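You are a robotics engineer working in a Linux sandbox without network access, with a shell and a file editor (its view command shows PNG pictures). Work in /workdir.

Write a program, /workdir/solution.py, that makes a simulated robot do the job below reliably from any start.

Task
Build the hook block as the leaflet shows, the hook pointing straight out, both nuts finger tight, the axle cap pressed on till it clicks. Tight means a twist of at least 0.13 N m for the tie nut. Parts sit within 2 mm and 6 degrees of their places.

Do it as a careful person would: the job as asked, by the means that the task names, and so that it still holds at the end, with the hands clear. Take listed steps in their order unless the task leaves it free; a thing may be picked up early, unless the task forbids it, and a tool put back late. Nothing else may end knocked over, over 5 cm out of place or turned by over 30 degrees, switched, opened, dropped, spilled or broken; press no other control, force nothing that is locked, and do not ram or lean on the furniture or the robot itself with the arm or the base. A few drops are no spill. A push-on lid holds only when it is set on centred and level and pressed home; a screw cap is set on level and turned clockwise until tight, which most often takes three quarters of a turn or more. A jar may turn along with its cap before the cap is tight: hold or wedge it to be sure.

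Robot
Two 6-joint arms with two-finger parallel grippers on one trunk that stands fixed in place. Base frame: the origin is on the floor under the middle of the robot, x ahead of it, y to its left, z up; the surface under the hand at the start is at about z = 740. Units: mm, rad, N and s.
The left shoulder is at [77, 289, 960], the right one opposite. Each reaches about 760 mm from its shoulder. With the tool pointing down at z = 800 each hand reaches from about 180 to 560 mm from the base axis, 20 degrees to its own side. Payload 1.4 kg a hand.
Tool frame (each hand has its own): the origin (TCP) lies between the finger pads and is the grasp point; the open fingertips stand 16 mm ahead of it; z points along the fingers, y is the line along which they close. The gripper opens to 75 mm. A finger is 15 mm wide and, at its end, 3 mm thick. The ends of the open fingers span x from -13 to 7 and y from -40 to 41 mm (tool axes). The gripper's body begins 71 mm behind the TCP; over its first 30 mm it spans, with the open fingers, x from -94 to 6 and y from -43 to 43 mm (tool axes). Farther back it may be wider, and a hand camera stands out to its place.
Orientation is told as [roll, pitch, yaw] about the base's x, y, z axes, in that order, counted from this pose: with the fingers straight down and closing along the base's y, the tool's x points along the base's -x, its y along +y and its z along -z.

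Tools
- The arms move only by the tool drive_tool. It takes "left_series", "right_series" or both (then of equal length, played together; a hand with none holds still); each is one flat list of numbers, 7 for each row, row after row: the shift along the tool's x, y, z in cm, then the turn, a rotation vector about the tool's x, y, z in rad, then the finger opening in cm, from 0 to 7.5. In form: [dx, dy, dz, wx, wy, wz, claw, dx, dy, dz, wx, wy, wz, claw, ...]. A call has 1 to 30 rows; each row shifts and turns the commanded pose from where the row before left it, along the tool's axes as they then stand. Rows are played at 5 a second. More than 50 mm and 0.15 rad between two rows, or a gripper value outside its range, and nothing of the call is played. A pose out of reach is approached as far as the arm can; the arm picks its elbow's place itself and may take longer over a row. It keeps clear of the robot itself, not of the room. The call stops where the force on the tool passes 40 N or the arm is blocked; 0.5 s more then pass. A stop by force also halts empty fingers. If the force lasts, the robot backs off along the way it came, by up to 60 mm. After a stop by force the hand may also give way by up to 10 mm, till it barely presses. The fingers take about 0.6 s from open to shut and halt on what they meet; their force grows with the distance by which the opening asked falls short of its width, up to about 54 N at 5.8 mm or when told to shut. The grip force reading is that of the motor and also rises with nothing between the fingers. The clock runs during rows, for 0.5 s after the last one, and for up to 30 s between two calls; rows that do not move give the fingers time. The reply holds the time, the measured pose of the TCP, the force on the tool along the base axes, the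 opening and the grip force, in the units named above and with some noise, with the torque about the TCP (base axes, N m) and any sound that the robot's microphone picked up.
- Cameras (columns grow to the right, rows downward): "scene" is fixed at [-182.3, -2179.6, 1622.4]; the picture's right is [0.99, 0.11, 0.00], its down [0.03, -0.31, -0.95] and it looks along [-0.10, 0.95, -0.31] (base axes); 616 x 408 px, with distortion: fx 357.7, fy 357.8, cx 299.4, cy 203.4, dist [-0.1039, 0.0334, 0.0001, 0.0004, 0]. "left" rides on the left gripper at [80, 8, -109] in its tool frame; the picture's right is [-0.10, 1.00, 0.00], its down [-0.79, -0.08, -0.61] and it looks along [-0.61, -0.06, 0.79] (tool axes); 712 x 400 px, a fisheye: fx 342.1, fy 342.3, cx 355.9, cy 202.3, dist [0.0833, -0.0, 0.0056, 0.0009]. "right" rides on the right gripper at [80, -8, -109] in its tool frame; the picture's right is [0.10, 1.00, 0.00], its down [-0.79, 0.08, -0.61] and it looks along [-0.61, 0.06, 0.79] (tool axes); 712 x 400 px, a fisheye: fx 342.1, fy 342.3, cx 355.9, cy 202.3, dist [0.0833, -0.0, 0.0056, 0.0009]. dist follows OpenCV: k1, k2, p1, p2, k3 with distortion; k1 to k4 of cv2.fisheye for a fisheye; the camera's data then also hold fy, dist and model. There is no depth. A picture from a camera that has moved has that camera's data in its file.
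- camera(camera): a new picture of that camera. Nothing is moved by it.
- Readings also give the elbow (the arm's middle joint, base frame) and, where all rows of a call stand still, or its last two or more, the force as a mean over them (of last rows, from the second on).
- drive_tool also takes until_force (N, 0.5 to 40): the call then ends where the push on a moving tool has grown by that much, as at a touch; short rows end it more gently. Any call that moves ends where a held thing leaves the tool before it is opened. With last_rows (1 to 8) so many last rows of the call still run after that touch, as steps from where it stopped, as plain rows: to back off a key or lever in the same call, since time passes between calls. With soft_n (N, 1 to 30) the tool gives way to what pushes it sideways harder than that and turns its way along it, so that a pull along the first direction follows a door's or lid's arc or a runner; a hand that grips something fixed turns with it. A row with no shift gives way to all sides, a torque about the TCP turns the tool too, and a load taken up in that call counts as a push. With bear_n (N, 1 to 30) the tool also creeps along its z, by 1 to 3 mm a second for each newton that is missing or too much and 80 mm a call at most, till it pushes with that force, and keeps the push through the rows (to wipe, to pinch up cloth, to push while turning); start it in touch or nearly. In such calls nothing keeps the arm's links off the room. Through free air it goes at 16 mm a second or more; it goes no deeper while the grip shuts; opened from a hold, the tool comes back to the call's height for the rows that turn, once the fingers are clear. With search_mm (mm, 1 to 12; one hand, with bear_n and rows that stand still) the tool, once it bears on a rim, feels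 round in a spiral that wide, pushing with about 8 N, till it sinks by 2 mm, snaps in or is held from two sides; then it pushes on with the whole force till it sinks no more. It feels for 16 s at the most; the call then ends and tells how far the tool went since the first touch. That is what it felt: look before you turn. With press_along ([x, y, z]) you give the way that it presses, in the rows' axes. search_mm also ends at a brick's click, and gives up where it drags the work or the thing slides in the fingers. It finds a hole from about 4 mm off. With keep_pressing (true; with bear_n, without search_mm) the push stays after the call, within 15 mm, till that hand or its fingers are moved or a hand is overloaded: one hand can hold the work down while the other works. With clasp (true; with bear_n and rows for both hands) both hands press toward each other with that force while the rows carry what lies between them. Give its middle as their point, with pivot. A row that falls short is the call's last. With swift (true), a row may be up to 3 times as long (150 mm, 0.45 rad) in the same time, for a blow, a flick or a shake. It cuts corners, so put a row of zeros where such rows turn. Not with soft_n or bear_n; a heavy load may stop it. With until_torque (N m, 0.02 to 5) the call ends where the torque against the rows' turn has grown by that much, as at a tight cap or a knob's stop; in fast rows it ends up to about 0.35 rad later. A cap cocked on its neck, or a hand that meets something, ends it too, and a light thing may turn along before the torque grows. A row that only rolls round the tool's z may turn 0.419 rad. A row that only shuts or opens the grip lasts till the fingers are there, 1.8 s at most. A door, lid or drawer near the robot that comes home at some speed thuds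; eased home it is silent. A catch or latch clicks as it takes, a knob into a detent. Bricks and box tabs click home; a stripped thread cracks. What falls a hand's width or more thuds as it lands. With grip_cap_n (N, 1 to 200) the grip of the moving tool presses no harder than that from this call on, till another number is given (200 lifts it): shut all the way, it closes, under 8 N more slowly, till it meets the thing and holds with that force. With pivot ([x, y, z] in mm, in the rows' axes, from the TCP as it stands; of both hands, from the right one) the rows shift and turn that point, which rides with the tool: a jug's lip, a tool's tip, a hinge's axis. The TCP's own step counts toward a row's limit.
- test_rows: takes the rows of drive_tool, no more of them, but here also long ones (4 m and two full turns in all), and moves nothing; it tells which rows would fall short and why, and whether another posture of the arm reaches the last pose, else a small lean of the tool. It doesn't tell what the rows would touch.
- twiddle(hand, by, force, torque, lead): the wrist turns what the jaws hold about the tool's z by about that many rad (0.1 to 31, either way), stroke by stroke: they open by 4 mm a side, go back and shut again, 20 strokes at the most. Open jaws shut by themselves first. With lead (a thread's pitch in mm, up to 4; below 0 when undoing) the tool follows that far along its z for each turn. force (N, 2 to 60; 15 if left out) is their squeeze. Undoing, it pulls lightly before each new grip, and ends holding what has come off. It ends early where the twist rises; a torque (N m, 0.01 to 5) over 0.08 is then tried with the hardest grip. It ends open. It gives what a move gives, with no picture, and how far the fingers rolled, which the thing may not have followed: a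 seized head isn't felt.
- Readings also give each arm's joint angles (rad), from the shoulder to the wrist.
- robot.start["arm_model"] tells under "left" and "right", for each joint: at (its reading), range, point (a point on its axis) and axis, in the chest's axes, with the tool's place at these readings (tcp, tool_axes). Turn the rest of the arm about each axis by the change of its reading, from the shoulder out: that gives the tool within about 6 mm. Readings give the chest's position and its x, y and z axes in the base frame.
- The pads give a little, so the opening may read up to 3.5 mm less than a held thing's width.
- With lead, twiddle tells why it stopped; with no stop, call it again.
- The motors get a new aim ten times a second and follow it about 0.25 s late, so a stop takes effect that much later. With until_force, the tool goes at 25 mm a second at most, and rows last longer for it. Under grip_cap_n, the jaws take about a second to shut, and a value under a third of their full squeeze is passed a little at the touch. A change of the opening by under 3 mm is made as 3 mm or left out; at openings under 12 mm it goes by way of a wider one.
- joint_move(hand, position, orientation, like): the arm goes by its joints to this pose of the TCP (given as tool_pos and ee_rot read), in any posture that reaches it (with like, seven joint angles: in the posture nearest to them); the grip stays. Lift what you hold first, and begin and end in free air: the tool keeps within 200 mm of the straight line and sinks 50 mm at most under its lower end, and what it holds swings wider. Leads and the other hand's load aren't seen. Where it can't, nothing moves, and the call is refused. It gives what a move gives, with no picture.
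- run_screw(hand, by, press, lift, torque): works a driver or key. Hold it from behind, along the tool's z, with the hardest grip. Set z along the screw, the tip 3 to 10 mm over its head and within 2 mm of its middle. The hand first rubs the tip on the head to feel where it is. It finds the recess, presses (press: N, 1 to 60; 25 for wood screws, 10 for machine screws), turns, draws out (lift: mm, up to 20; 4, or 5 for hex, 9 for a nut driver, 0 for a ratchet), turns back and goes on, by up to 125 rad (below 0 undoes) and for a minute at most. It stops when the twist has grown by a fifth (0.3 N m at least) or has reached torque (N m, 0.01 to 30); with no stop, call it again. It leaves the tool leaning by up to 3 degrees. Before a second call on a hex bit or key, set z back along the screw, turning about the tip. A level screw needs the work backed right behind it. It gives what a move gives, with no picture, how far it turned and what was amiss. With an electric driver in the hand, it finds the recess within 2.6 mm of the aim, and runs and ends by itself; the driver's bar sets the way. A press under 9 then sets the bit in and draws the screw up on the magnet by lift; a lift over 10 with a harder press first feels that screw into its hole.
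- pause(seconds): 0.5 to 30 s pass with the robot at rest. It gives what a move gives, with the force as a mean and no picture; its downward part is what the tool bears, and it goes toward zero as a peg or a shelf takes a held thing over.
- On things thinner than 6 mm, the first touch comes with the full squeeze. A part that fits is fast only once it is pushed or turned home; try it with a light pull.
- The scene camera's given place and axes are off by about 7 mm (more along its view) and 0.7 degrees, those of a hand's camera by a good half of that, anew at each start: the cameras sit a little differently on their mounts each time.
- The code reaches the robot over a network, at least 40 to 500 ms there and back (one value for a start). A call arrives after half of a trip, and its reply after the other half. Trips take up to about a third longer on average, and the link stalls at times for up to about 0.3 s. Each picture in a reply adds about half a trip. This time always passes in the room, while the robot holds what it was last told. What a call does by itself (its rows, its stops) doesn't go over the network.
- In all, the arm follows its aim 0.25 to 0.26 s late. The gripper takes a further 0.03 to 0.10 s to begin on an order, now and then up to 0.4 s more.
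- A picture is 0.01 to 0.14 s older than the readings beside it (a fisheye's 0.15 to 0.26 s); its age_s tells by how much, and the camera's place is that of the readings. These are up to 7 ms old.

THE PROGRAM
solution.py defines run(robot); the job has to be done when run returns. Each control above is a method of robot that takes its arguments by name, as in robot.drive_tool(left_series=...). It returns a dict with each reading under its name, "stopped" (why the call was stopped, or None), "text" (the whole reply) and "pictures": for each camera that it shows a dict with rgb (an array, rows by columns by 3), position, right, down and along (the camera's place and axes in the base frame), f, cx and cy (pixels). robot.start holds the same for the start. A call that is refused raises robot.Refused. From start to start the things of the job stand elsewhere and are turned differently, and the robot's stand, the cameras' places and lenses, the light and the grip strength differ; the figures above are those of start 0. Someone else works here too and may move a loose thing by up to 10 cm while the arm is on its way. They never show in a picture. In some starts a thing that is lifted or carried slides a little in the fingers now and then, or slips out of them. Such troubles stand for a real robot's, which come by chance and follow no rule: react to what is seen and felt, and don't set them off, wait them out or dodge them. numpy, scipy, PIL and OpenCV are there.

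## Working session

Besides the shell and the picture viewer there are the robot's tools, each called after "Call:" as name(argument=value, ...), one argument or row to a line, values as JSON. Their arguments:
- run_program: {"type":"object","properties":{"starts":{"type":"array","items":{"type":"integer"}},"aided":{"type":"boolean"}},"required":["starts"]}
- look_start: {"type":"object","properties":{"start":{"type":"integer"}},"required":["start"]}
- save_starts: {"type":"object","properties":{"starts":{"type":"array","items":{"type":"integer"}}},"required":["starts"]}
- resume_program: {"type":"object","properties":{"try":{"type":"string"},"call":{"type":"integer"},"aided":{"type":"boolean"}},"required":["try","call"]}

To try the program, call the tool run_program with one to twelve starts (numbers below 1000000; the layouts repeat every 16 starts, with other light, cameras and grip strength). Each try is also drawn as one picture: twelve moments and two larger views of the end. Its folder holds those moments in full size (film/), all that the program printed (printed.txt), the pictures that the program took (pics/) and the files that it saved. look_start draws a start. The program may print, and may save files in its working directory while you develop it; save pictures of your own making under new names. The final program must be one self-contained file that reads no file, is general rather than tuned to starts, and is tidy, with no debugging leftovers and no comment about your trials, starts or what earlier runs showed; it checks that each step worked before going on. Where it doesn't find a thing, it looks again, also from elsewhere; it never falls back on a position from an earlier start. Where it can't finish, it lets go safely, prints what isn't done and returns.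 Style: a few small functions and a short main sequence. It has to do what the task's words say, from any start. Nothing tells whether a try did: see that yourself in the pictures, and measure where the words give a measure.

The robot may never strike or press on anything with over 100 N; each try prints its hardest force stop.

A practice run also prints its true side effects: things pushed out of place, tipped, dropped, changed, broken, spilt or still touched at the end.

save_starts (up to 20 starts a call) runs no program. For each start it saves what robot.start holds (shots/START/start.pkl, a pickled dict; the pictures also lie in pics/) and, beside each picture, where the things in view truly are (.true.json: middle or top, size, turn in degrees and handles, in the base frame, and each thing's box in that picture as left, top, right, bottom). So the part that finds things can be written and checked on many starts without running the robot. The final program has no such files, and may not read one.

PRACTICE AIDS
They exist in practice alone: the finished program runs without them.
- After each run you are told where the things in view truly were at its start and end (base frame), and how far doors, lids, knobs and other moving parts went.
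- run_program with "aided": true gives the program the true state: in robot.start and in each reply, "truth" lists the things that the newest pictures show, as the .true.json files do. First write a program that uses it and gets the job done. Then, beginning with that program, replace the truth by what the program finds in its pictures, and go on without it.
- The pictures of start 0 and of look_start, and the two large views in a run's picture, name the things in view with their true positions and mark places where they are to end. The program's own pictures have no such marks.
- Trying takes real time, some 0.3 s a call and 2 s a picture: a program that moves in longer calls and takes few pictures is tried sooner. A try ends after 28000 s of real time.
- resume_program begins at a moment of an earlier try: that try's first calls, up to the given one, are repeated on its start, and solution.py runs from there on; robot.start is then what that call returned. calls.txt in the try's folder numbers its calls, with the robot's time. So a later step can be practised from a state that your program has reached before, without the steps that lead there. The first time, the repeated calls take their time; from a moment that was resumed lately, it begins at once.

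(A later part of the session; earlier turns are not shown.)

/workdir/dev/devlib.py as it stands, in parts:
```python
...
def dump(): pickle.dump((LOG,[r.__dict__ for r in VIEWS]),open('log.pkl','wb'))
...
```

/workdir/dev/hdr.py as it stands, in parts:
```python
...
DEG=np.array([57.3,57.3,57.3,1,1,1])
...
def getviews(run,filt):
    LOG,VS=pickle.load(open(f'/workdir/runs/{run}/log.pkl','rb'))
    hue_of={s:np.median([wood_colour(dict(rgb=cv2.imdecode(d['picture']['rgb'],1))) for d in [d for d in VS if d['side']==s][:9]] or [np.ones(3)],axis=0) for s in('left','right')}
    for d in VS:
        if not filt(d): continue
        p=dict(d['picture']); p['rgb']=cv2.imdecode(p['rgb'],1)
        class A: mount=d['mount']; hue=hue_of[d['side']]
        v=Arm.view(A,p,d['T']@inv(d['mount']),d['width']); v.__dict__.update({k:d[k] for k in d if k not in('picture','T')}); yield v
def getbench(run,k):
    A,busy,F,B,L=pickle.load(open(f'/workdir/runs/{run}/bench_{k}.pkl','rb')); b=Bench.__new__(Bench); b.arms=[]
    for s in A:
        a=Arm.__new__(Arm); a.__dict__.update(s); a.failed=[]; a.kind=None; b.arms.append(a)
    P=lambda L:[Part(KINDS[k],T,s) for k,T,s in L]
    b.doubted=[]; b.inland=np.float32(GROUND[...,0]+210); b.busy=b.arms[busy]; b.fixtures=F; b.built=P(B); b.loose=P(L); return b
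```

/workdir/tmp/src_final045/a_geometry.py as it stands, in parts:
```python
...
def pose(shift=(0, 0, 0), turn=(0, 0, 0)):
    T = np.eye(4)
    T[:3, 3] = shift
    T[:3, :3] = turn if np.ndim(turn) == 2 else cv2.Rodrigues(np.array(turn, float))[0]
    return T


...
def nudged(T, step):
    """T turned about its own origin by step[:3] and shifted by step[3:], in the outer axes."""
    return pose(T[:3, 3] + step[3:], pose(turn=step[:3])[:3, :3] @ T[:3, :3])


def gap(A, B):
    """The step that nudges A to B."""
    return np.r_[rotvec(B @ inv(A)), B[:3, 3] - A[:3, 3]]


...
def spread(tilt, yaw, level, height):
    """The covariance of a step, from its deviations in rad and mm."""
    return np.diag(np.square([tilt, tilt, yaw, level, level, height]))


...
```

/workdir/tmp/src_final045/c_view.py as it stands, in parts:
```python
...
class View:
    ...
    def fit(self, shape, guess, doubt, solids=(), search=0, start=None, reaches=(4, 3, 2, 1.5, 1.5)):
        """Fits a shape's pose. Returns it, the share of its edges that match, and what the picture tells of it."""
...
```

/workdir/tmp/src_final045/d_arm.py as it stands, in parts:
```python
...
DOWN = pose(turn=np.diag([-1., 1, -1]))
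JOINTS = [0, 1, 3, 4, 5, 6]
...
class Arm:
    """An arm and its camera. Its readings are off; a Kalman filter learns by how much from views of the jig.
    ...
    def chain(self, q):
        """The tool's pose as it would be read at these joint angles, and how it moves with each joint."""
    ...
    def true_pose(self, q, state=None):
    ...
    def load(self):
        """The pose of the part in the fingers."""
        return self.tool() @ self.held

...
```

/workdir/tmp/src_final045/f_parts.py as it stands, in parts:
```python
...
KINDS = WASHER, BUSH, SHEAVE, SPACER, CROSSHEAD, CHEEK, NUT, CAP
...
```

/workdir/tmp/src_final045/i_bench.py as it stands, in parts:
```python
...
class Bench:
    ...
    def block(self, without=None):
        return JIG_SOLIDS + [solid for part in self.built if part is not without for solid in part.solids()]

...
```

View /workdir/tmp/a.png

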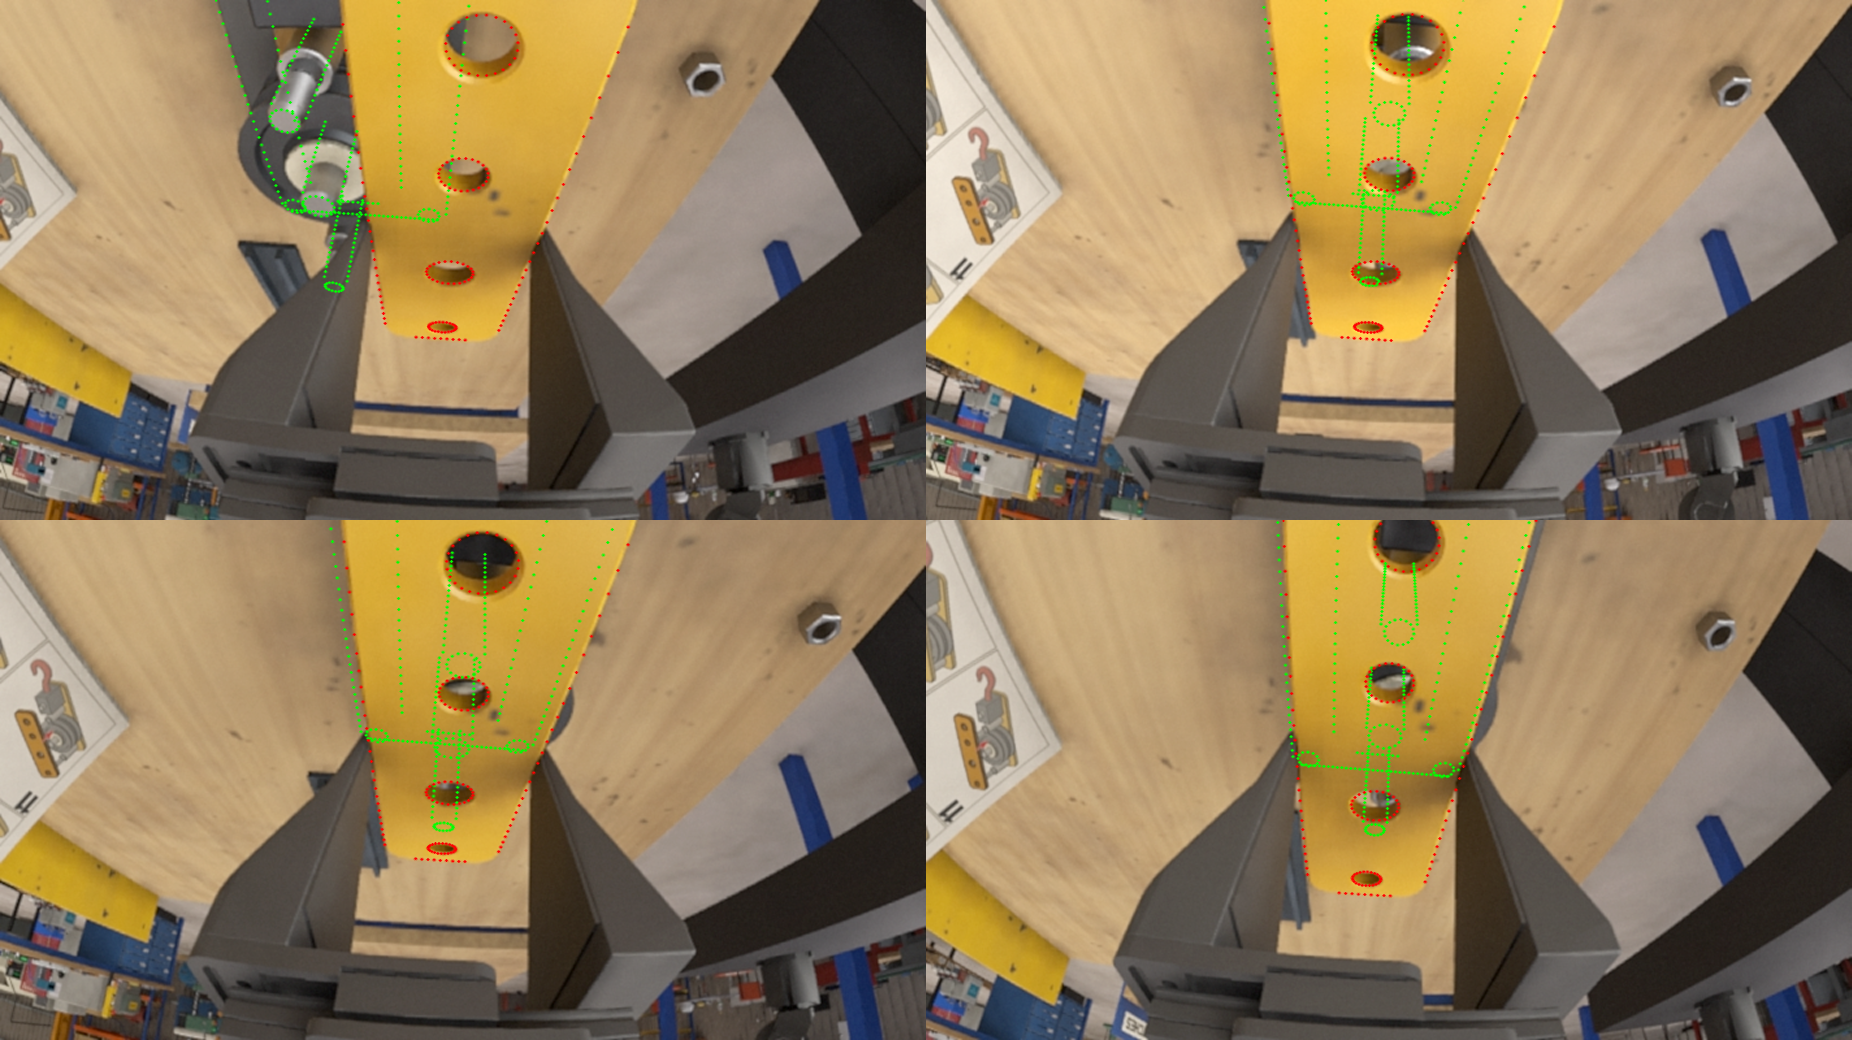

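```bash
cd /workdir && cat > tmp/d8.py <<'E'
exec(open('/workdir/dev/hdr.py').read())
run,side=sys.argv[1:3]
LOG,VS=pickle.load(open(f'/workdir/runs/{run}/log.pkl','rb'))
rd={}; last=None
for c in LOG:
    if side+'_joint angles' in c[4]: last=c[4]
    rd[c[1]]=last
jig=[t for d in VS for t in (d['truth'] or []) if t['name']=='studded cheek'][0]; print(jig)
del LOG,VS
b=getbench(run,14); a=[x for x in b.arms if x.side==side][0]
print('state',a.state.reshape(5,6).round(3)); print(a.base)
out=[]
for v in getviews(run,lambda d:d['side']==side):
    if v.n not in rd or rd[v.n] is None: continue
    if np.allclose(v.T,v.T0) : continue
    k=[i for i in range(15) if int(open(f'/workdir/runs/{run}/trace.txt').read().split(f'CHECKPOINT {i} call ')[1].split()[0])<=v.n]
    solids=getbench(run,k[-1]).block() if k else []
    if v.item is not None: solids=solids+KINDS[v.item[0]].solids(v.item[1])
    T,m,told=v.fit(jig_outline,np.eye(4),spread(.02,.02,4,4),solids,8,reaches=(5,4,3,2,1.5,1.5))
    r=rd[v.n]; q=np.array(r[side+'_joint angles'])[JOINTS]
    reading=pose(r[side+'_tool_pos'],Rotation.from_euler('xyz',r[side+'_ee_rot']).as_matrix())@DOWN
    tool=inv(T)@v.T@inv(a.mount)
    out.append((v.n,v.tag,m,q,reading,tool,told,r[side+'_gripper_width']))
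pickle.dump((out,arm_state if 0 else a.__dict__,jig),open(f'/workdir/tmp/kin_{run}_{side}.pkl','wb'))
J=nudged(a.base,a.state[:6])
for n,tag,m,q,reading,tool,told,w in out:
    if m>.45: print(n,tag[:16].ljust(16),'%.2f'%m,q,(gap(reading,inv(J)@tool)*DEG).round(1),(gap(a.chain(q)[0],reading)*DEG).round(1)[3:])
E
python3 tmp/d8.py 047_start141 right | cut -c1-190; python3 - <<'E'
import pickle
s=pickle.load(open('/workdir/shots/0/start.pkl','rb')) if __import__('os').path.exists('/workdir/shots/0/start.pkl') else None
print(s and s['arm_model']['right'])
E
```

```text
{'name': 'studded cheek', 'centre': [465.0, -29.0, 786.0], 'size': [188.0, 54.0, 75.0], 'yaw': -90.0, 'tilt': 0, 'foot_top_z': [748.0, 823.0]}
state [[ -0.    -0.01   0.03 -25.11 -49.17   3.8 ]
 [ -0.     0.     0.     1.46  -0.21  -0.58]
 [  0.01  -0.02   0.04  -0.15  -0.     0.03]
 [  0.    -0.02  -0.01  -0.02   0.     0.  ]
 [ -0.    -0.    -0.     0.     0.     0.  ]]
[[   1.      0.03    0.   -450.93]
 [  -0.03    1.      0.     72.94]
 [   0.      0.      1.   -740.  ]
 [   0.      0.      0.      1.  ]]
13 survey           0.83 [-0.29  0.34  1.56  1.24  1.57 -0.29] [   5.1   -4.    -1.1 -121.5  313.9   -5.2] [0.2 0.3 0.1]
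13 survey           0.79 [-0.29  0.34  1.56  1.24  1.57 -0.29] [-1.3 -6.5 -1.4 19.2 -3.9 -8.7] [0.2 0.3 0.1]
13 survey           0.76 [-0.29  0.34  1.56  1.24  1.57 -0.29] [  -3.1   -5.3   -1.6 -123.1  -30.6   -7.9] [0.2 0.3 0.1]
13 survey           0.82 [-0.29  0.34  1.56  1.24  1.57 -0.29] [  5.   -4.1  -1.3 -17.8 418.5  -7.1] [0.2 0.3 0.1]
13 survey           0.91 [-0.29  0.34  1.56  1.24  1.57 -0.29] [ -0.3 -23.2  -1.2 140.7  27.5  -2.4] [0.2 0.3 0.1]
15 survey           0.81 [0.52 0.77 1.04 1.45 1.57 1.37] [  3.4  -5.4  -1.2  23.8  17.2 -13.8] [-0.1  0.2 -0.2]
17 survey           0.79 [0.57 0.59 1.43 0.9  1.59 0.03] [ 4.1 -4.8 -1.3 13.9 15.4 -4.3] [ 0.1  0.1 -0.4]
19 survey           0.85 [ 0.63  0.73  1.11  1.42  1.58 -1.32] [  3.8  -4.7  -1.6  18.7  15.8 -12.7] [ 0.3  0.1 -0.2]
19 survey           0.79 [ 0.63  0.73  1.11  1.42  1.58 -1.32] [ 19.9 -13.7 -82.3  13.8  38.1 -31.4] [ 0.3  0.1 -0.2]
19 survey           0.81 [ 0.63  0.73  1.11  1.42  1.58 -1.32] [  -7.    -6.7 -161.2    7.5   56.1  -12.9] [ 0.3  0.1 -0.2]
19 survey           0.85 [ 0.63  0.73  1.11  1.42  1.58 -1.32] [  3.8  -4.7  -1.6  18.7  15.9 -12.7] [ 0.3  0.1 -0.2]
19 survey           0.83 [ 0.63  0.73  1.11  1.42  1.58 -1.32] [   5.5   -5.5 -112.9 -178.8    7.1   30.2] [ 0.3  0.1 -0.2]
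19 survey           0.79 [ 0.63  0.73  1.11  1.42  1.58 -1.32] [   3.6  -13.3 -112.9  -37.7 -310.2   27.1] [ 0.3  0.1 -0.2]
19 survey           0.76 [ 0.63  0.73  1.11  1.42  1.58 -1.32] [   1.3  -14.2 -112.9 -179.8 -337.    27.8] [ 0.3  0.1 -0.2]
19 survey           0.82 [ 0.63  0.73  1.11  1.42  1.58 -1.32] [   5.4   -5.6 -113.2  -74.9  112.    29.2] [ 0.3  0.1 -0.2]
19 survey           0.73 [ 0.63  0.73  1.11  1.42  1.58 -1.32] [  21.7  -18.6 -113.    77.    42.    31.3] [ 0.3  0.1 -0.2]
19 survey           0.91 [ 0.63  0.73  1.11  1.42  1.58 -1.32] [  20.7  -23.3 -111.8   83.8 -279.    33.6] [ 0.3  0.1 -0.2]
289 align washer     0.70 [ 0.59  0.84  1.15  0.83  1.48 -0.2 ] [ 4.  -4.2 -1.1 17.9 16.5 -6. ] [0.3 0.1 0.1]
294 align washer     0.69 [ 0.59  0.83  1.25  0.72  1.48 -0.19] [ 4.  -4.4 -1.  16.8 14.9 -4.5] [0.3 0.7 0.2]
299 align washer     0.70 [ 0.59  0.83  1.26  0.71  1.48 -0.2 ] [ 4.  -4.4 -1.1 16.5 14.6 -4.2] [-0.1  0.  -0.5]
302 enter washer     0.71 [ 0.59  0.84  1.28  0.68  1.48 -0.2 ] [ 4.  -4.3 -1.  16.1 14.9 -3.9] [ 0.3 -0.1 -0.5]
307 inspect washer   0.83 [0.6  0.89 0.92 1.32 1.65 0.57] [  4.1  -4.8  -1.5  23.9  17.9 -15.2] [0.2 0.2 0.2]
319 align spacer     0.79 [ 0.6   0.92  0.88  1.45  1.56 -1.78] [  3.5  -4.8  -1.4  23.4  16.9 -15.1] [ 0.2 -0.4 -0.6]
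324 align spacer     0.79 [ 0.6   0.91  0.95  1.4   1.57 -1.78] [  3.5  -4.9  -1.4  22.9  15.4 -13.7] [-0.2  0.2  0.1]
329 align spacer     0.78 [ 0.6   0.91  0.96  1.4   1.56 -1.78] [  3.6  -4.9  -1.4  23.   15.5 -14. ] [ 0.2 -0.3 -0.1]
333 align spacer     0.78 [ 0.61  0.91  0.95  1.4   1.57 -1.78] [  3.5  -5.   -1.5  22.7  15.2 -13.8] [ 0.3 -0.3  0.2]
336 enter spacer     0.78 [ 0.61  0.92  0.98  1.36  1.57 -1.78] [  3.6  -5.   -1.5  22.3  15.2 -13.4] [ 0.2 -0.6  0.1]
341 inspect spacer   0.80 [0.51 0.9  0.89 1.34 1.64 0.48] [  3.6  -5.1  -1.2  26.2  17.  -16.1] [ 0.1  0.2 -0.4]
386 sound crosshead  0.73 [ 0.4   0.86  1.22  1.1   1.39 -1.18] [  2.7  -5.1  -1.4  22.3  10.2 -12.7] [-0.3  0.4 -0.3]
389 sound crosshead  0.73 [ 0.41  0.89  1.26  1.05  1.39 -1.18] [  2.8  -5.   -1.4  22.    9.7 -12.3] [ 0.2  0.3 -0. ]
392 align crosshead  0.75 [ 0.43  0.88  1.18  1.13  1.39 -1.16] [  2.6  -5.   -1.4  22.6  10.6 -13.2] [ 0.  -0.  -0.4]
397 align crosshead  0.74 [ 0.44  0.92  1.19  1.09  1.4  -1.16] [  2.9  -4.9  -1.4  22.1  10.6 -13.2] [ 0.7 -0.1 -0. ]
402 align crosshead  0.72 [ 0.44  0.92  1.19  1.09  1.4  -1.16] [  2.9  -5.   -1.4  22.   11.1 -13.4] [ 0.4 -0.2  0.3]
407 align crosshead  0.72 [ 0.44  0.92  1.19  1.09  1.4  -1.16] [  2.9  -4.9  -1.3  21.9  11.5 -13.4] [0.1 0.6 0.4]
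410 enter crosshead  0.71 [ 0.44  0.92  1.22  1.05  1.4  -1.16] [  2.9  -4.9  -1.3  21.6  11.2 -12.8] [ 0.3 -0.5 -0.5]
416 inspect crosshea 0.83 [0.44 0.85 1.   1.27 1.63 0.41] [  3.3  -5.3  -1.5  26.   13.8 -15.1] [ 0.2  0.1 -0.4]
451 peek drilled che 0.55 [ 0.58  0.71  1.35  0.99  1.26 -0.98] [ 3.6 -4.7 -0.9 16.2 13.5 -9.1] [ 0.2 -0.3 -0.5]
467 peek drilled che 0.53 [ 0.58  0.72  1.32  0.99  1.23 -0.98] [ 3.6 -4.7 -0.7 15.7 15.  -8.9] [-0.8  0.  -0.8]
493 peek drilled che 0.55 [ 0.58  0.72  1.31  1.01  1.24 -0.98] [ 3.6 -4.7 -0.7 16.1 14.4 -9.2] [ 0.4 -0.2  0.3]
514 peek drilled che 0.56 [ 0.58  0.72  1.32  1.    1.25 -0.98] [ 3.8 -4.6 -0.6 15.8 15.  -9.1] [-0.5  0.2 -0.1]
551 peek drilled che 0.56 [ 0.64  0.84  1.11  1.19  1.41 -0.94] [  3.9  -4.4  -1.4  18.8  15.4 -13.4] [-0.3  0.1 -0.6]
572 peek drilled che 0.54 [ 0.65  0.81  1.14  1.18  1.42 -0.94] [  3.8  -4.4  -1.1  17.1  17.1 -12.6] [-0.3 -0.5 -0.3]
588 peek drilled che 0.57 [ 0.64  0.81  1.16  1.16  1.43 -0.95] [  3.9  -4.3  -0.9  17.   15.8 -12.5] [-0.   0.4  0.2]
609 peek drilled che 0.61 [ 0.66  0.81  1.14  1.17  1.44 -0.94] [  3.9  -4.4  -1.2  16.6  16.6 -12.6] [0.3 0.1 0. ]
643 peek drilled che 0.54 [ 0.58  0.72  1.32  1.    1.26 -0.97] [ 3.8 -4.8 -0.7 16.4 14.7 -9.9] [-0.2  0.4 -0.1]
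659 peek drilled che 0.54 [ 0.58  0.72  1.32  1.    1.23 -0.97] [ 3.8 -4.8 -0.6 16.4 14.7 -9.8] [ 0.4 -0.  -0.1]
680 peek drilled che 0.55 [ 0.58  0.72  1.32  0.99  1.24 -0.97] [ 3.9 -4.7 -0.5 15.8 15.5 -9.9] [-0.3  0.6  0.3]
711 peek drilled che 0.54 [ 0.58  0.73  1.29  1.02  1.24 -0.97] [  3.8  -4.7  -0.6  16.1  15.8 -10. ] [-0.2  0.5 -0.3]
813 align nut        0.77 [ 0.48  0.78  1.21  0.95  1.37 -0.55] [ 3.3 -4.9 -1.1 20.  13.2 -7.2] [ 0.2  0.6 -0.3]
818 align nut        0.70 [ 0.49  0.8   1.26  0.88  1.36 -0.55] [ 3.3 -4.8 -1.  18.7 13.8 -7.3] [-0.2  0.2 -0.2]
823 align nut        0.72 [ 0.49  0.79  1.27  0.87  1.36 -0.55] [ 3.2 -4.7 -1.2 19.4 12.8 -7.1] [0.1 0.  0.1]
826 enter nut        0.66 [ 0.49  0.79  1.28  0.84  1.36 -0.55] [ 3.2 -4.6 -1.2 19.5 14.2 -5.1] [ 0.1  0.1 -0.2]
829 enter nut        0.71 [ 0.49  0.8   1.29  0.83  1.35 -0.55] [ 3.6 -4.9 -1.1 19.1 13.2 -5.2] [0.4 0.6 0.4]
832 align nut        0.72 [ 0.49  0.78  1.22  0.93  1.36 -0.55] [ 3.4 -4.8 -1.2 20.2 12.9 -7.4] [-0.1  0.1  0.1]
837 align nut        0.73 [ 0.5   0.81  1.25  0.88  1.37 -0.55] [ 3.4 -4.8 -1.2 19.5 12.3 -7.7] [ 0.   0.  -0.5]
840 enter nut        0.68 [ 0.5   0.81  1.25  0.86  1.36 -0.55] [ 3.5 -5.  -1.2 19.6 13.8 -5.8] [-0.4 -0.1 -0.6]
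843 enter nut        0.68 [ 0.5   0.82  1.26  0.85  1.36 -0.55] [ 3.5 -4.9 -1.1 19.5 13.6 -5.7] [-0.1  0.4  0.1]
846 align nut        0.75 [ 0.5   0.79  1.21  0.95  1.38 -0.56] [ 3.4 -4.8 -1.2 20.  13.4 -8. ] [-0.2  0.1 -0.5]
851 align nut        0.66 [ 0.5   0.83  1.23  0.9   1.39 -0.54] [ 3.4 -4.7 -1.  19.4 14.8 -8. ] [-0.2  0.2 -0.2]
856 align nut        0.72 [ 0.49  0.79  1.3   0.83  1.37 -0.54] [ 3.6 -4.8 -0.9 18.5 14.2 -6.4] [ 0.1  0.2 -0.4]
861 align nut        0.67 [ 0.49  0.79  1.31  0.81  1.36 -0.55] [ 3.  -4.1 -0.9 19.1 16.8 -5.2] [ 0.2 -0.4  0. ]
866 align nut        0.65 [ 0.5   0.78  1.3   0.85  1.39 -0.55] [ 3.5 -4.7 -1.2 18.7 13.8 -5.3] [ 0.2  0.3 -0.2]
871 align nut        0.73 [ 0.49  0.79  1.31  0.81  1.38 -0.56] [ 3.5 -4.7 -0.9 17.2 15.  -6.3] [-0.1  0.1 -0.2]
876 align nut        0.71 [ 0.49  0.77  1.32  0.82  1.39 -0.55] [ 3.3 -4.8 -1.  18.4 13.6 -5.8] [ 0.5 -0.   0.2]
881 align nut        0.71 [ 0.5   0.78  1.3   0.84  1.38 -0.56] [ 3.3 -4.7 -1.1 18.8 14.  -5.9] [-0.4 -0.3 -0.9]
884 enter nut        0.68 [ 0.5   0.79  1.32  0.8   1.38 -0.56] [ 3.5 -4.8 -1.  18.  14.3 -4.8] [ 0.2  0.2 -0.5]
887 enter nut        0.63 [ 0.49  0.79  1.32  0.8   1.38 -0.56] [ 3.4 -4.7 -1.  17.9 15.1 -4.8] [ 0.1 -0.  -0. ]
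890 align nut        0.76 [ 0.5   0.79  1.23  0.9   1.38 -0.55] [ 3.4 -4.9 -0.9 19.  13.7 -6.5] [ 0.2  0.1 -0.7]
895 align nut        0.69 [ 0.5   0.78  1.32  0.78  1.36 -0.55] [ 3.2 -4.8 -1.  17.8 13.1 -5.3] [-0.2  0.7 -0. ]
897 align nut        0.70 [ 0.5   0.78  1.32  0.78  1.36 -0.55] [ 3.3 -4.7 -1.  17.7 13.8 -5.4] [-0.2  0.  -0.7]
900 enter nut        0.68 [ 0.5   0.78  1.34  0.75  1.36 -0.54] [ 3.4 -4.9 -0.9 17.9 14.  -3.5] [-0.2 -0.1 -0.4]
903 enter nut        0.70 [ 0.5   0.79  1.34  0.74  1.36 -0.54] [ 3.7 -4.9 -1.1 18.1 13.4 -4.1] [-0.4  0.6  0.2]
{'at': [0.46565, 0.14364, 0.0, 1.62734, 1.36851, 1.56608, 0.46408], 'range': [[-2.58309, 3.01942], [-1.53589, 2.05949], [0.0, 0.0], [0.03491, 3.05433], [-1.53589, 1.53589], [0.03491, 3.10669], [-2.05949, 2.05949]], 'point': [[60.0, -300.0, -40.9], [77.9, -291.0, 0.0], [77.9, -291.0, 0.0], [111.6, -274.0, 261.3], [336.8, -160.8, 271.4], [372.2, -143.1, 197.4], [336.9, -160.6, 162.1]], 'axis': [[0.0, 0.0, 1.0], [-0.4491, 0.8935, 0.0], [0.0, 0.0, 0.0], [-0.4491, 0.8935, 0.0], [-0.4491, 0.8935, 0.0], [-0.8935, -0.4491, -0.002], [-0.0004, 0.0052, -1.0]], 'slides': [False, False, False, False, False, False, False], 'tcp': [292.9, -160.0, 31.1], 'tool_axes': [[-1.0, -0.0017, 0.0004], [-0.0017, 1.0, 0.0052], [-0.0004, 0.0052, -1.0]]}
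```

```bash
cd /workdir && cat > tmp/d9.py <<'E'
exec(open('/workdir/dev/hdr.py').read())
run,side=sys.argv[1:3]
out,A,jig=pickle.load(open(f'/workdir/tmp/kin_{run}_{side}.pkl','rb'))
J=pose((*jig['centre'][:2],740),(0,0,np.radians(jig['yaw']+90)))
seen=[]
for n,tag,m,q,reading,tool,told,w in out:
    g=gap(reading,J@tool)*DEG
    if m>.45 and norm(g)<40 and all(norm(q-s)>.12 for s in seen):
        seen.append(q); print(n,tag[:16].ljust(16),'%.2f'%m,q,reading[:3,3].round(),g.round(1),'%.1f %.1f'%(norm(g[:3]),norm(g[3:])))
E
python3 tmp/d9.py 047_start141 right; ls runs | grep -E "start(12|28|44|60|76|108|124|140)$"
```

```text
13 survey           0.79 [-0.29  0.34  1.56  1.24  1.57 -0.29] [ 361. -401.  948.] [-1.5 -7.1 -1.5 -2.2 -6.7  0.3] 7.4 7.1
15 survey           0.81 [0.52 0.77 1.04 1.45 1.57 1.37] [402. -56. 913.] [ 3.3 -6.  -1.2  3.3 14.2 -5.5] 7.0 15.6
17 survey           0.79 [0.57 0.59 1.43 0.9  1.59 0.03] [418. -72. 885.] [ 3.9 -5.4 -1.4 -6.5 12.3  4.1] 6.8 14.5
19 survey           0.85 [ 0.63  0.73  1.11  1.42  1.58 -1.32] [418. -94. 912.] [ 3.6 -5.3 -1.6 -1.9 12.8 -4.1] 6.6 13.6
289 align washer     0.70 [ 0.59  0.84  1.15  0.83  1.48 -0.2 ] [471. -17. 848.] [ 3.8 -4.8 -1.1 -1.9 13.2  2.9] 6.3 13.6
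294 align washer     0.69 [ 0.59  0.83  1.25  0.72  1.48 -0.19] [469. -16. 829.] [ 3.8 -5.  -1.1 -2.9 11.5  4.3] 6.4 12.6
307 inspect washer   0.83 [0.6  0.89 0.92 1.32 1.65 0.57] [419. -42. 884.] [ 3.9 -5.4 -1.6  3.8 14.8 -6.7] 6.9 16.7
319 align spacer     0.79 [ 0.6   0.92  0.88  1.45  1.56 -1.78] [466. -72. 883.] [ 3.3 -5.4 -1.4  3.2 13.7 -6.1] 6.5 15.3
336 enter spacer     0.78 [ 0.61  0.92  0.98  1.36  1.57 -1.78] [464. -72. 861.] [ 3.4 -5.6 -1.5  2.3 12.  -4.4] 6.8 13.0
341 inspect spacer   0.80 [0.51 0.9  0.89 1.34 1.64 0.48] [442. -77. 886.] [ 3.4 -5.7 -1.3  6.  13.9 -7.2] 6.7 16.8
386 sound crosshead  0.73 [ 0.4   0.86  1.22  1.1   1.39 -1.18] [ 467. -139.  820.] [ 2.5 -5.7 -1.4  2.6  6.8 -3.4] 6.4 8.0
416 inspect crosshea 0.83 [0.44 0.85 1.   1.27 1.63 0.41] [ 450. -109.  883.] [ 3.1 -5.9 -1.5  5.7 10.6 -6.1] 6.9 13.5
451 peek drilled che 0.55 [ 0.58  0.71  1.35  0.99  1.26 -0.98] [413. -46. 854.] [ 3.5 -5.3 -1.  -3.8 10.3 -0.8] 6.4 11.0
551 peek drilled che 0.56 [ 0.64  0.84  1.11  1.19  1.41 -0.94] [418. -43. 857.] [ 3.7 -5.  -1.5 -1.2 12.2 -5. ] 6.4 13.3
813 align nut        0.77 [ 0.48  0.78  1.21  0.95  1.37 -0.55] [468. -72. 861.] [ 3.1 -5.5 -1.2 -0.  10.   1.8] 6.4 10.1
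826 enter nut        0.66 [ 0.49  0.79  1.28  0.84  1.36 -0.55] [468. -69. 835.] [ 3.1 -5.2 -1.2 -0.3 10.8  3.9] 6.2 11.5
013_start12
014_start12
015_start12
018_start12
041_start60
043_start76
045_start108
047_start140
```

```bash
cd /workdir && sed -n '/def fit/,/^def [a-z_]*(/p' src/c_view.py | head -90; cat src/e_survey.py; cat src/a_geometry.py | head -90
```

```text
    def fit(self, shape, guess, doubt, solids=(), search=0, start=None, reaches=(4, 3, 2, 1.5, 1.5)):
        """Fits a shape's pose. Returns it, the share of its edges that match, and what the picture tells of it."""
        T = guess if start is None else start
        outline = shape(carry(inv(T), self.T[:3, 3]))
        outline = outline[self.shows(carry(T, outline[:, :3]), solids)]
        if len(outline) < 12:
            return guess, 0., np.zeros((6, 6))
        if search:
            return self.fit(shape, guess, doubt, solids, 0, self.slide(T, outline, search, doubt), reaches)
        trust = inv(doubt)
        for reach in reaches:
            found, inward, weight = self.edges(T, outline, reach)
            for _ in range(2):
                trials = np.array([carry(nudged(T, step), outline[:, :3]) for step in np.eye(7, 6, -1) * 1e-4])
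                miss = ((self.project(trials) - found) * inward).sum(2)
                slope, miss = (miss[1:] - miss[0]) * 1e4, miss[0]
                weighted = slope * weight / (1 + (3 * miss / reach) ** 2) / reach ** 2
                told = weighted @ slope.T
                T = nudged(T, -np.linalg.solve(told + trust, weighted @ miss + trust @ gap(guess, T)))
        return T, (weight * np.exp(-miss ** 2)).sum() / (len(miss) + 4), told


# ---------------------------------------------------------------- the jig and the arms' calibration

TOURS = (0, 0), (-60, .9), (-60, -.9)  # by how much the hand is lifted and turned on each look round


def hand_pose(x, y, z, yaw=0., tilt=0.):
    """A tool pose. With no yaw the fingers close along y; a tilt points them ahead."""
    return pose((x, y, z)) @ spin(yaw) @ pose(turn=(0, -tilt, 0)) @ DOWN


def long_axis(points):
    """The middle, heading, length and width of the level box round some points."""
    middle, sides, angle = cv2.minAreaRect(np.float32(points[:, :2]))
    return middle, np.radians(angle) - (sides[0] > sides[1]) * np.pi / 2, max(sides), min(sides)


def spot_jig(view):
    """The jig's most likely pose in a view that is not yet calibrated, and how well it matches."""
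    best = np.eye(4), 0.
    for contour in view.contours(yellow, 13):
        middle, heading, length, width = long_axis(view.on_level(contour[:, 0], CHEEK_TOP))
        for flip in (0, np.pi) if 150 < length < 230 and 30 < width < 90 else ():
            fit = view.fit(jig_outline, pose((*middle, 0)) @ spin(heading + flip), spread(.06, .06, 15, 12),
                           search=16, reaches=(10, 8, 6, 4, 3, 2, 1.5))
            best = max(best, fit[:2], key=lambda fit: fit[1])
    return best


def tour(arm, lift, yaw):
    """Takes the camera over the arm's side of the table, halting at each view point."""
    arm.opening = OPEN
    for x, y, tilt in (220, 420, 0), (230, 110, 0), (350, -20, 0), (470, 70, .3), (480, 370, .3), (360, 400, 0):
        arm.travel(arm.drawn_in(arm.base @ hand_pose(x, y * arm.sign, 950 + lift, yaw, tilt))[0])
        yield


def find_jig(arm):
    """Looks over the arm's side of the table till it sees the jig. Returns the shots, and their order by how well."""
    for lift, yaw in TOURS:
        shots = [arm.snap() for _ in tour(arm, lift, yaw)]
        arm.hue = np.median([wood_colour(picture) for picture, _, _ in shots], axis=0)
        arm.find_fingers([picture for picture, _, _ in shots])
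        spots = [spot_jig(arm.view(picture, arm.tool(q, reading), OPEN)) for picture, q, reading in shots]
        order = np.argsort([-match for _, match in spots])
        jig, match = spots[order[0]]
        if match > .5:
            arm.base = inv(pose(jig[:3, 3] * (1, 1, 0)) @ spin(rotvec(jig)[2])) @ arm.base
            return shots, order
    raise Trouble('the jig was not found')


def calibrate(arm):
    """Calibrates the arm on views of the jig from all round. Returns the views."""
    shots, order = find_jig(arm)
    for picture, q, reading in (shots[k] for k in order):
        arm.learn(arm.view(picture, arm.tool(q, reading), OPEN), q, JIG_SOLIDS)
    for yaw, tilt in (-1.4, 0), (0, .35), (1.4, 0):
        stand = hand_pose(0, 0, 170, arm.heading(np.zeros(2)) + yaw, tilt) @ pose((25 + 100 * tilt, 0, 0))
        arm.travel(arm.drawn_in(stand)[0])
        shots.append(arm.snap())
        arm.learn(arm.view(shots[-1][0], arm.tool(), OPEN), arm.q, JIG_SOLIDS)
    arm.doubt = arm.DOUBT / 4
    for picture, q, reading in (shots[k] for k in (7, 6, 8, *order)):
        arm.learn(arm.view(picture, arm.tool(q, reading), OPEN), q, JIG_SOLIDS)
    return [arm.view(picture, arm.tool(q, reading), OPEN) for picture, q, reading in shots]


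"""Builds the hook block on its jig, guided by the two hand cameras.

All places are in the jig's frame, in mm: the origin is on the table under the middle of the
studded cheek, z is up and the hook is to point along -y. Poses are 4 x 4 matrices.
"""
import contextlib
import dataclasses
import functools
import itertools

import cv2
import numpy as np
from numpy.linalg import inv, norm
from scipy.ndimage import gaussian_filter1d
from scipy.spatial.transform import Rotation


class Trouble(Exception):
    """A step did not work."""


# ---------------------------------------------------------------- poses

def pose(shift=(0, 0, 0), turn=(0, 0, 0)):
    T = np.eye(4)
    T[:3, 3] = shift
    T[:3, :3] = turn if np.ndim(turn) == 2 else cv2.Rodrigues(np.array(turn, float))[0]
    return T


def spin(yaw):
    return pose(turn=(0, 0, yaw))


def carry(T, points):
    return np.asarray(points) @ T[:3, :3].T + T[:3, 3]


def rotvec(T):
    return Rotation.from_matrix(T[..., :3, :3].reshape(-1, 3, 3)).as_rotvec().reshape(T.shape[:-2] + (3,))


def nudged(T, step):
    """T turned about its own origin by step[:3] and shifted by step[3:], in the outer axes."""
    return pose(T[:3, 3] + step[3:], pose(turn=step[:3])[:3, :3] @ T[:3, :3])


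def gap(A, B):
    """The step that nudges A to B."""
    return np.r_[rotvec(B @ inv(A)), B[:3, 3] - A[:3, 3]]


def raised(T, height):
    return pose((0, 0, height)) @ T


def unit(v):
    return v / (norm(v, axis=-1, keepdims=True) + 1e-12)


def spread(tilt, yaw, level, height):
    """The covariance of a step, from its deviations in rad and mm."""
    return np.diag(np.square([tilt, tilt, yaw, level, level, height]))


def fuse(link, doubt, step, told, before=None):
    """A Kalman update from a fit that made this step under that doubt: the state's step and its covariance."""
    before = link if before is None else before
    return link @ np.linalg.solve(doubt, step), before - link @ told @ inv(np.eye(6) + doubt @ told) @ link.T


def distance_to(solid, points):
    """Signed distance from a solid: (pose of its foot, half width, half length, corner radius, height)."""
    T, half_x, half_y, corner, height = solid
    p = carry(inv(T), points)
    x, y = abs(p[..., 0]) - half_x + corner, abs(p[..., 1]) - half_y + corner
    side = np.hypot(x.clip(0), y.clip(0)) + np.maximum(x, y).clip(None, 0) - corner
    end = abs(p[..., 2] - height / 2) - height / 2
    return np.hypot(side.clip(0), end.clip(0)) + np.maximum(side, end).clip(None, 0)


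def post(x, y, z, radius, height):
    return pose((x, y, z)), radius, radius, radius, height
```

```bash
cd /workdir && cat > tmp/d10.py <<'E'
exec(open('/workdir/dev/hdr.py').read())
from scipy.optimize import least_squares
np.set_printoptions(precision=3)
def data(runs,side):
    D=[]
    for run in runs:
        out,A,jig=pickle.load(open(f'/workdir/tmp/kin_{run}_{side}.pkl','rb'))
        a=Arm.__new__(Arm); a.__dict__.update(A); a.q_seen=np.full(6,99.)
        J=pose((*jig['centre'][:2],740),(0,0,np.radians(jig['yaw']+90))); seen=[]
        for n,tag,m,q,reading,tool,told,w in out:
            g=gap(reading,J@tool)*DEG
            if m>.45 and norm(g)<40 and all(norm(q-s)>.06 for s in seen):
                seen.append(q); W=np.linalg.cholesky(inv(inv(told+np.eye(6)*1e-4)+spread(.003,.003,.5,.5))).T
                D.append((n,tag,q,inv(a.chain(q)[0])@reading,tool,W))
    return a,D
def fit(a,D,sig):
    def res(x,detail=False):
        s=np.r_[x*sig,np.zeros(6)]
        R=[W@gap(np.eye(4),tool@inv(a.true_pose(q,s)@fine)) for n,tag,q,fine,tool,W in D]
        if detail: return [gap(a.true_pose(q,s)@fine,tool)*DEG for n,tag,q,fine,tool,W in D],R
        return np.r_[np.ravel(R),x]
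    r=least_squares(res,np.zeros(24)); G,R=res(r.x,True)
    print('cost %.1f prior %.1f n %d'%(2*r.cost,r.x@r.x,len(D))); print((r.x*sig).reshape(4,6)); return G
if __name__=='__main__':
    a,D=data(sys.argv[2:],sys.argv[1])
    sig=np.sqrt(np.diag(Arm.DOUBT))[:24]; G0=fit(a,D,sig)
    s2=sig.copy(); s2[13:17]=.3; G1=fit(a,D,s2)
    for d,g0,g1 in zip(D,G0,G1): print(d[0],d[1][:12].ljust(12),d[2].round(2),g0.round(1),g1.round(1))
E
python3 tmp/d10.py right 047_start141
```

```text
cost 469.9 prior 35.3 n 23
[[ -0.01   -0.014   0.021 -17.943 -52.38    2.25 ]
 [ -0.005   0.001  -0.      0.616   0.301   1.004]
 [  0.003  -0.008   0.074  -0.161  -0.014   0.021]
 [  0.      0.001   0.023  -0.064   0.037   0.   ]]
cost 459.1 prior 25.1 n 23
[[ -0.011  -0.013   0.021 -18.13  -52.773   2.192]
 [ -0.005   0.001  -0.      0.596   0.234   0.992]
 [  0.003  -0.014   0.081  -0.163  -0.014   0.021]
 [  0.     -0.002   0.028  -0.064   0.037   0.   ]]
13 survey       [-0.29  0.34  1.56  1.24  1.57 -0.29] [-0.2  0.  -0.1 -4.7 -2.5  5. ] [-0.2  0.1 -0.1 -4.6 -2.8  4.9]
15 survey       [0.52 0.77 1.04 1.45 1.57 1.37] [-0.2  0.2  0.3  0.   0.2  0.5] [-0.2  0.2  0.3  0.1  0.2  0.5]
17 survey       [0.57 0.59 1.43 0.9  1.59 0.03] [ 0.  -0.2 -0.3 -5.  -0.3  4.7] [ 0.  -0.2 -0.3 -5.  -0.2  4.6]
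19 survey       [ 0.63  0.73  1.11  1.42  1.58 -1.32] [-0.   0.1 -0.1 -1.6 -0.6  2.6] [ 0.   0.1 -0.1 -1.6 -0.6  2.6]
289 align washer [ 0.59  0.84  1.15  0.83  1.48 -0.2 ] [-0.1  0.1 -0.2 -0.8  1.1  0.2] [-0.1  0.1 -0.2 -0.8  1.1  0.2]
294 align washer [ 0.59  0.83  1.25  0.72  1.48 -0.19] [-0.  -0.1 -0.2 -0.9  0.3  0.9] [-0.1 -0.1 -0.2 -0.9  0.3  0.9]
307 inspect wash [0.6  0.89 0.92 1.32 1.65 0.57] [-0.1  0.2 -0.2  1.9 -0.5 -0.9] [-0.1  0.2 -0.2  1.9 -0.5 -0.9]
319 align spacer [ 0.6   0.92  0.88  1.45  1.56 -1.78] [-0.1  0.1  0.   1.3  1.  -2.5] [-0.1  0.1  0.   1.2  0.9 -2.5]
324 align spacer [ 0.6   0.91  0.96  1.4   1.57 -1.78] [-0.   0.1 -0.   1.5  0.1 -0.9] [-0.   0.1 -0.   1.4 -0.  -0.8]
341 inspect spac [0.51 0.9  0.89 1.34 1.64 0.48] [-0.2  0.3  0.1  2.7  0.4 -2. ] [-0.2  0.3  0.1  2.7  0.4 -2. ]
386 sound crossh [ 0.4   0.86  1.22  1.1   1.39 -1.18] [-0.   0.2 -0.1  1.4 -0.7 -0.4] [-0.   0.2 -0.1  1.5 -0.7 -0.4]
389 sound crossh [ 0.41  0.88  1.26  1.05  1.39 -1.18] [ 0.1  0.2 -0.1  1.9 -0.8  0.2] [ 0.1  0.2 -0.1  2.  -0.8  0.1]
392 align crossh [ 0.44  0.88  1.18  1.13  1.39 -1.16] [-0.2  0.2 -0.1  1.8 -1.1 -0.4] [-0.2  0.2 -0.1  1.8 -1.1 -0.5]
397 align crossh [ 0.44  0.92  1.19  1.09  1.4  -1.16] [ 0.   0.2 -0.1  1.9 -0.8 -0.6] [ 0.   0.2 -0.1  1.9 -0.8 -0.6]
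416 inspect cros [0.44 0.85 1.   1.27 1.63 0.41] [-0.1  0.3 -0.2  2.4 -1.  -1.4] [-0.1  0.3 -0.2  2.4 -1.  -1.4]
451 peek drilled [ 0.58  0.71  1.35  0.99  1.26 -0.98] [-0.  -0.4  0.2 -2.2 -1.3  1.2] [-0.  -0.4  0.2 -2.2 -1.2  1.1]
551 peek drilled [ 0.64  0.84  1.11  1.19  1.41 -0.94] [-0.  -0.1 -0.2 -0.5 -1.2  0. ] [-0.  -0.1 -0.2 -0.5 -1.1  0. ]
588 peek drilled [ 0.64  0.81  1.16  1.16  1.43 -0.95] [-0.   0.   0.3 -2.  -0.5  0.5] [-0.   0.   0.3 -2.  -0.5  0.5]
711 peek drilled [ 0.58  0.73  1.29  1.02  1.24 -0.97] [ 0.2 -0.4  0.5 -2.7  0.9  0.1] [ 0.2 -0.4  0.5 -2.7  0.9  0.1]
813 align nut    [ 0.48  0.78  1.21  0.95  1.37 -0.55] [-0.1 -0.2 -0.1 -0.2 -0.5  0.8] [-0.1 -0.2 -0.1 -0.2 -0.5  0.8]
818 align nut    [ 0.49  0.8   1.26  0.88  1.36 -0.55] [-0.1 -0.1 -0.  -0.7  0.6  0.8] [-0.1 -0.1 -0.  -0.7  0.6  0.8]
829 enter nut    [ 0.49  0.8   1.29  0.83  1.35 -0.55] [ 0.1 -0.3 -0.2  0.1  0.3  2.2] [ 0.1 -0.3 -0.2  0.1  0.4  2.1]
897 align nut    [ 0.5   0.78  1.32  0.78  1.36 -0.55] [-0.2 -0.1 -0.1 -0.9  0.9  1.3] [-0.2 -0.1 -0.1 -0.9  0.9  1.3]
```

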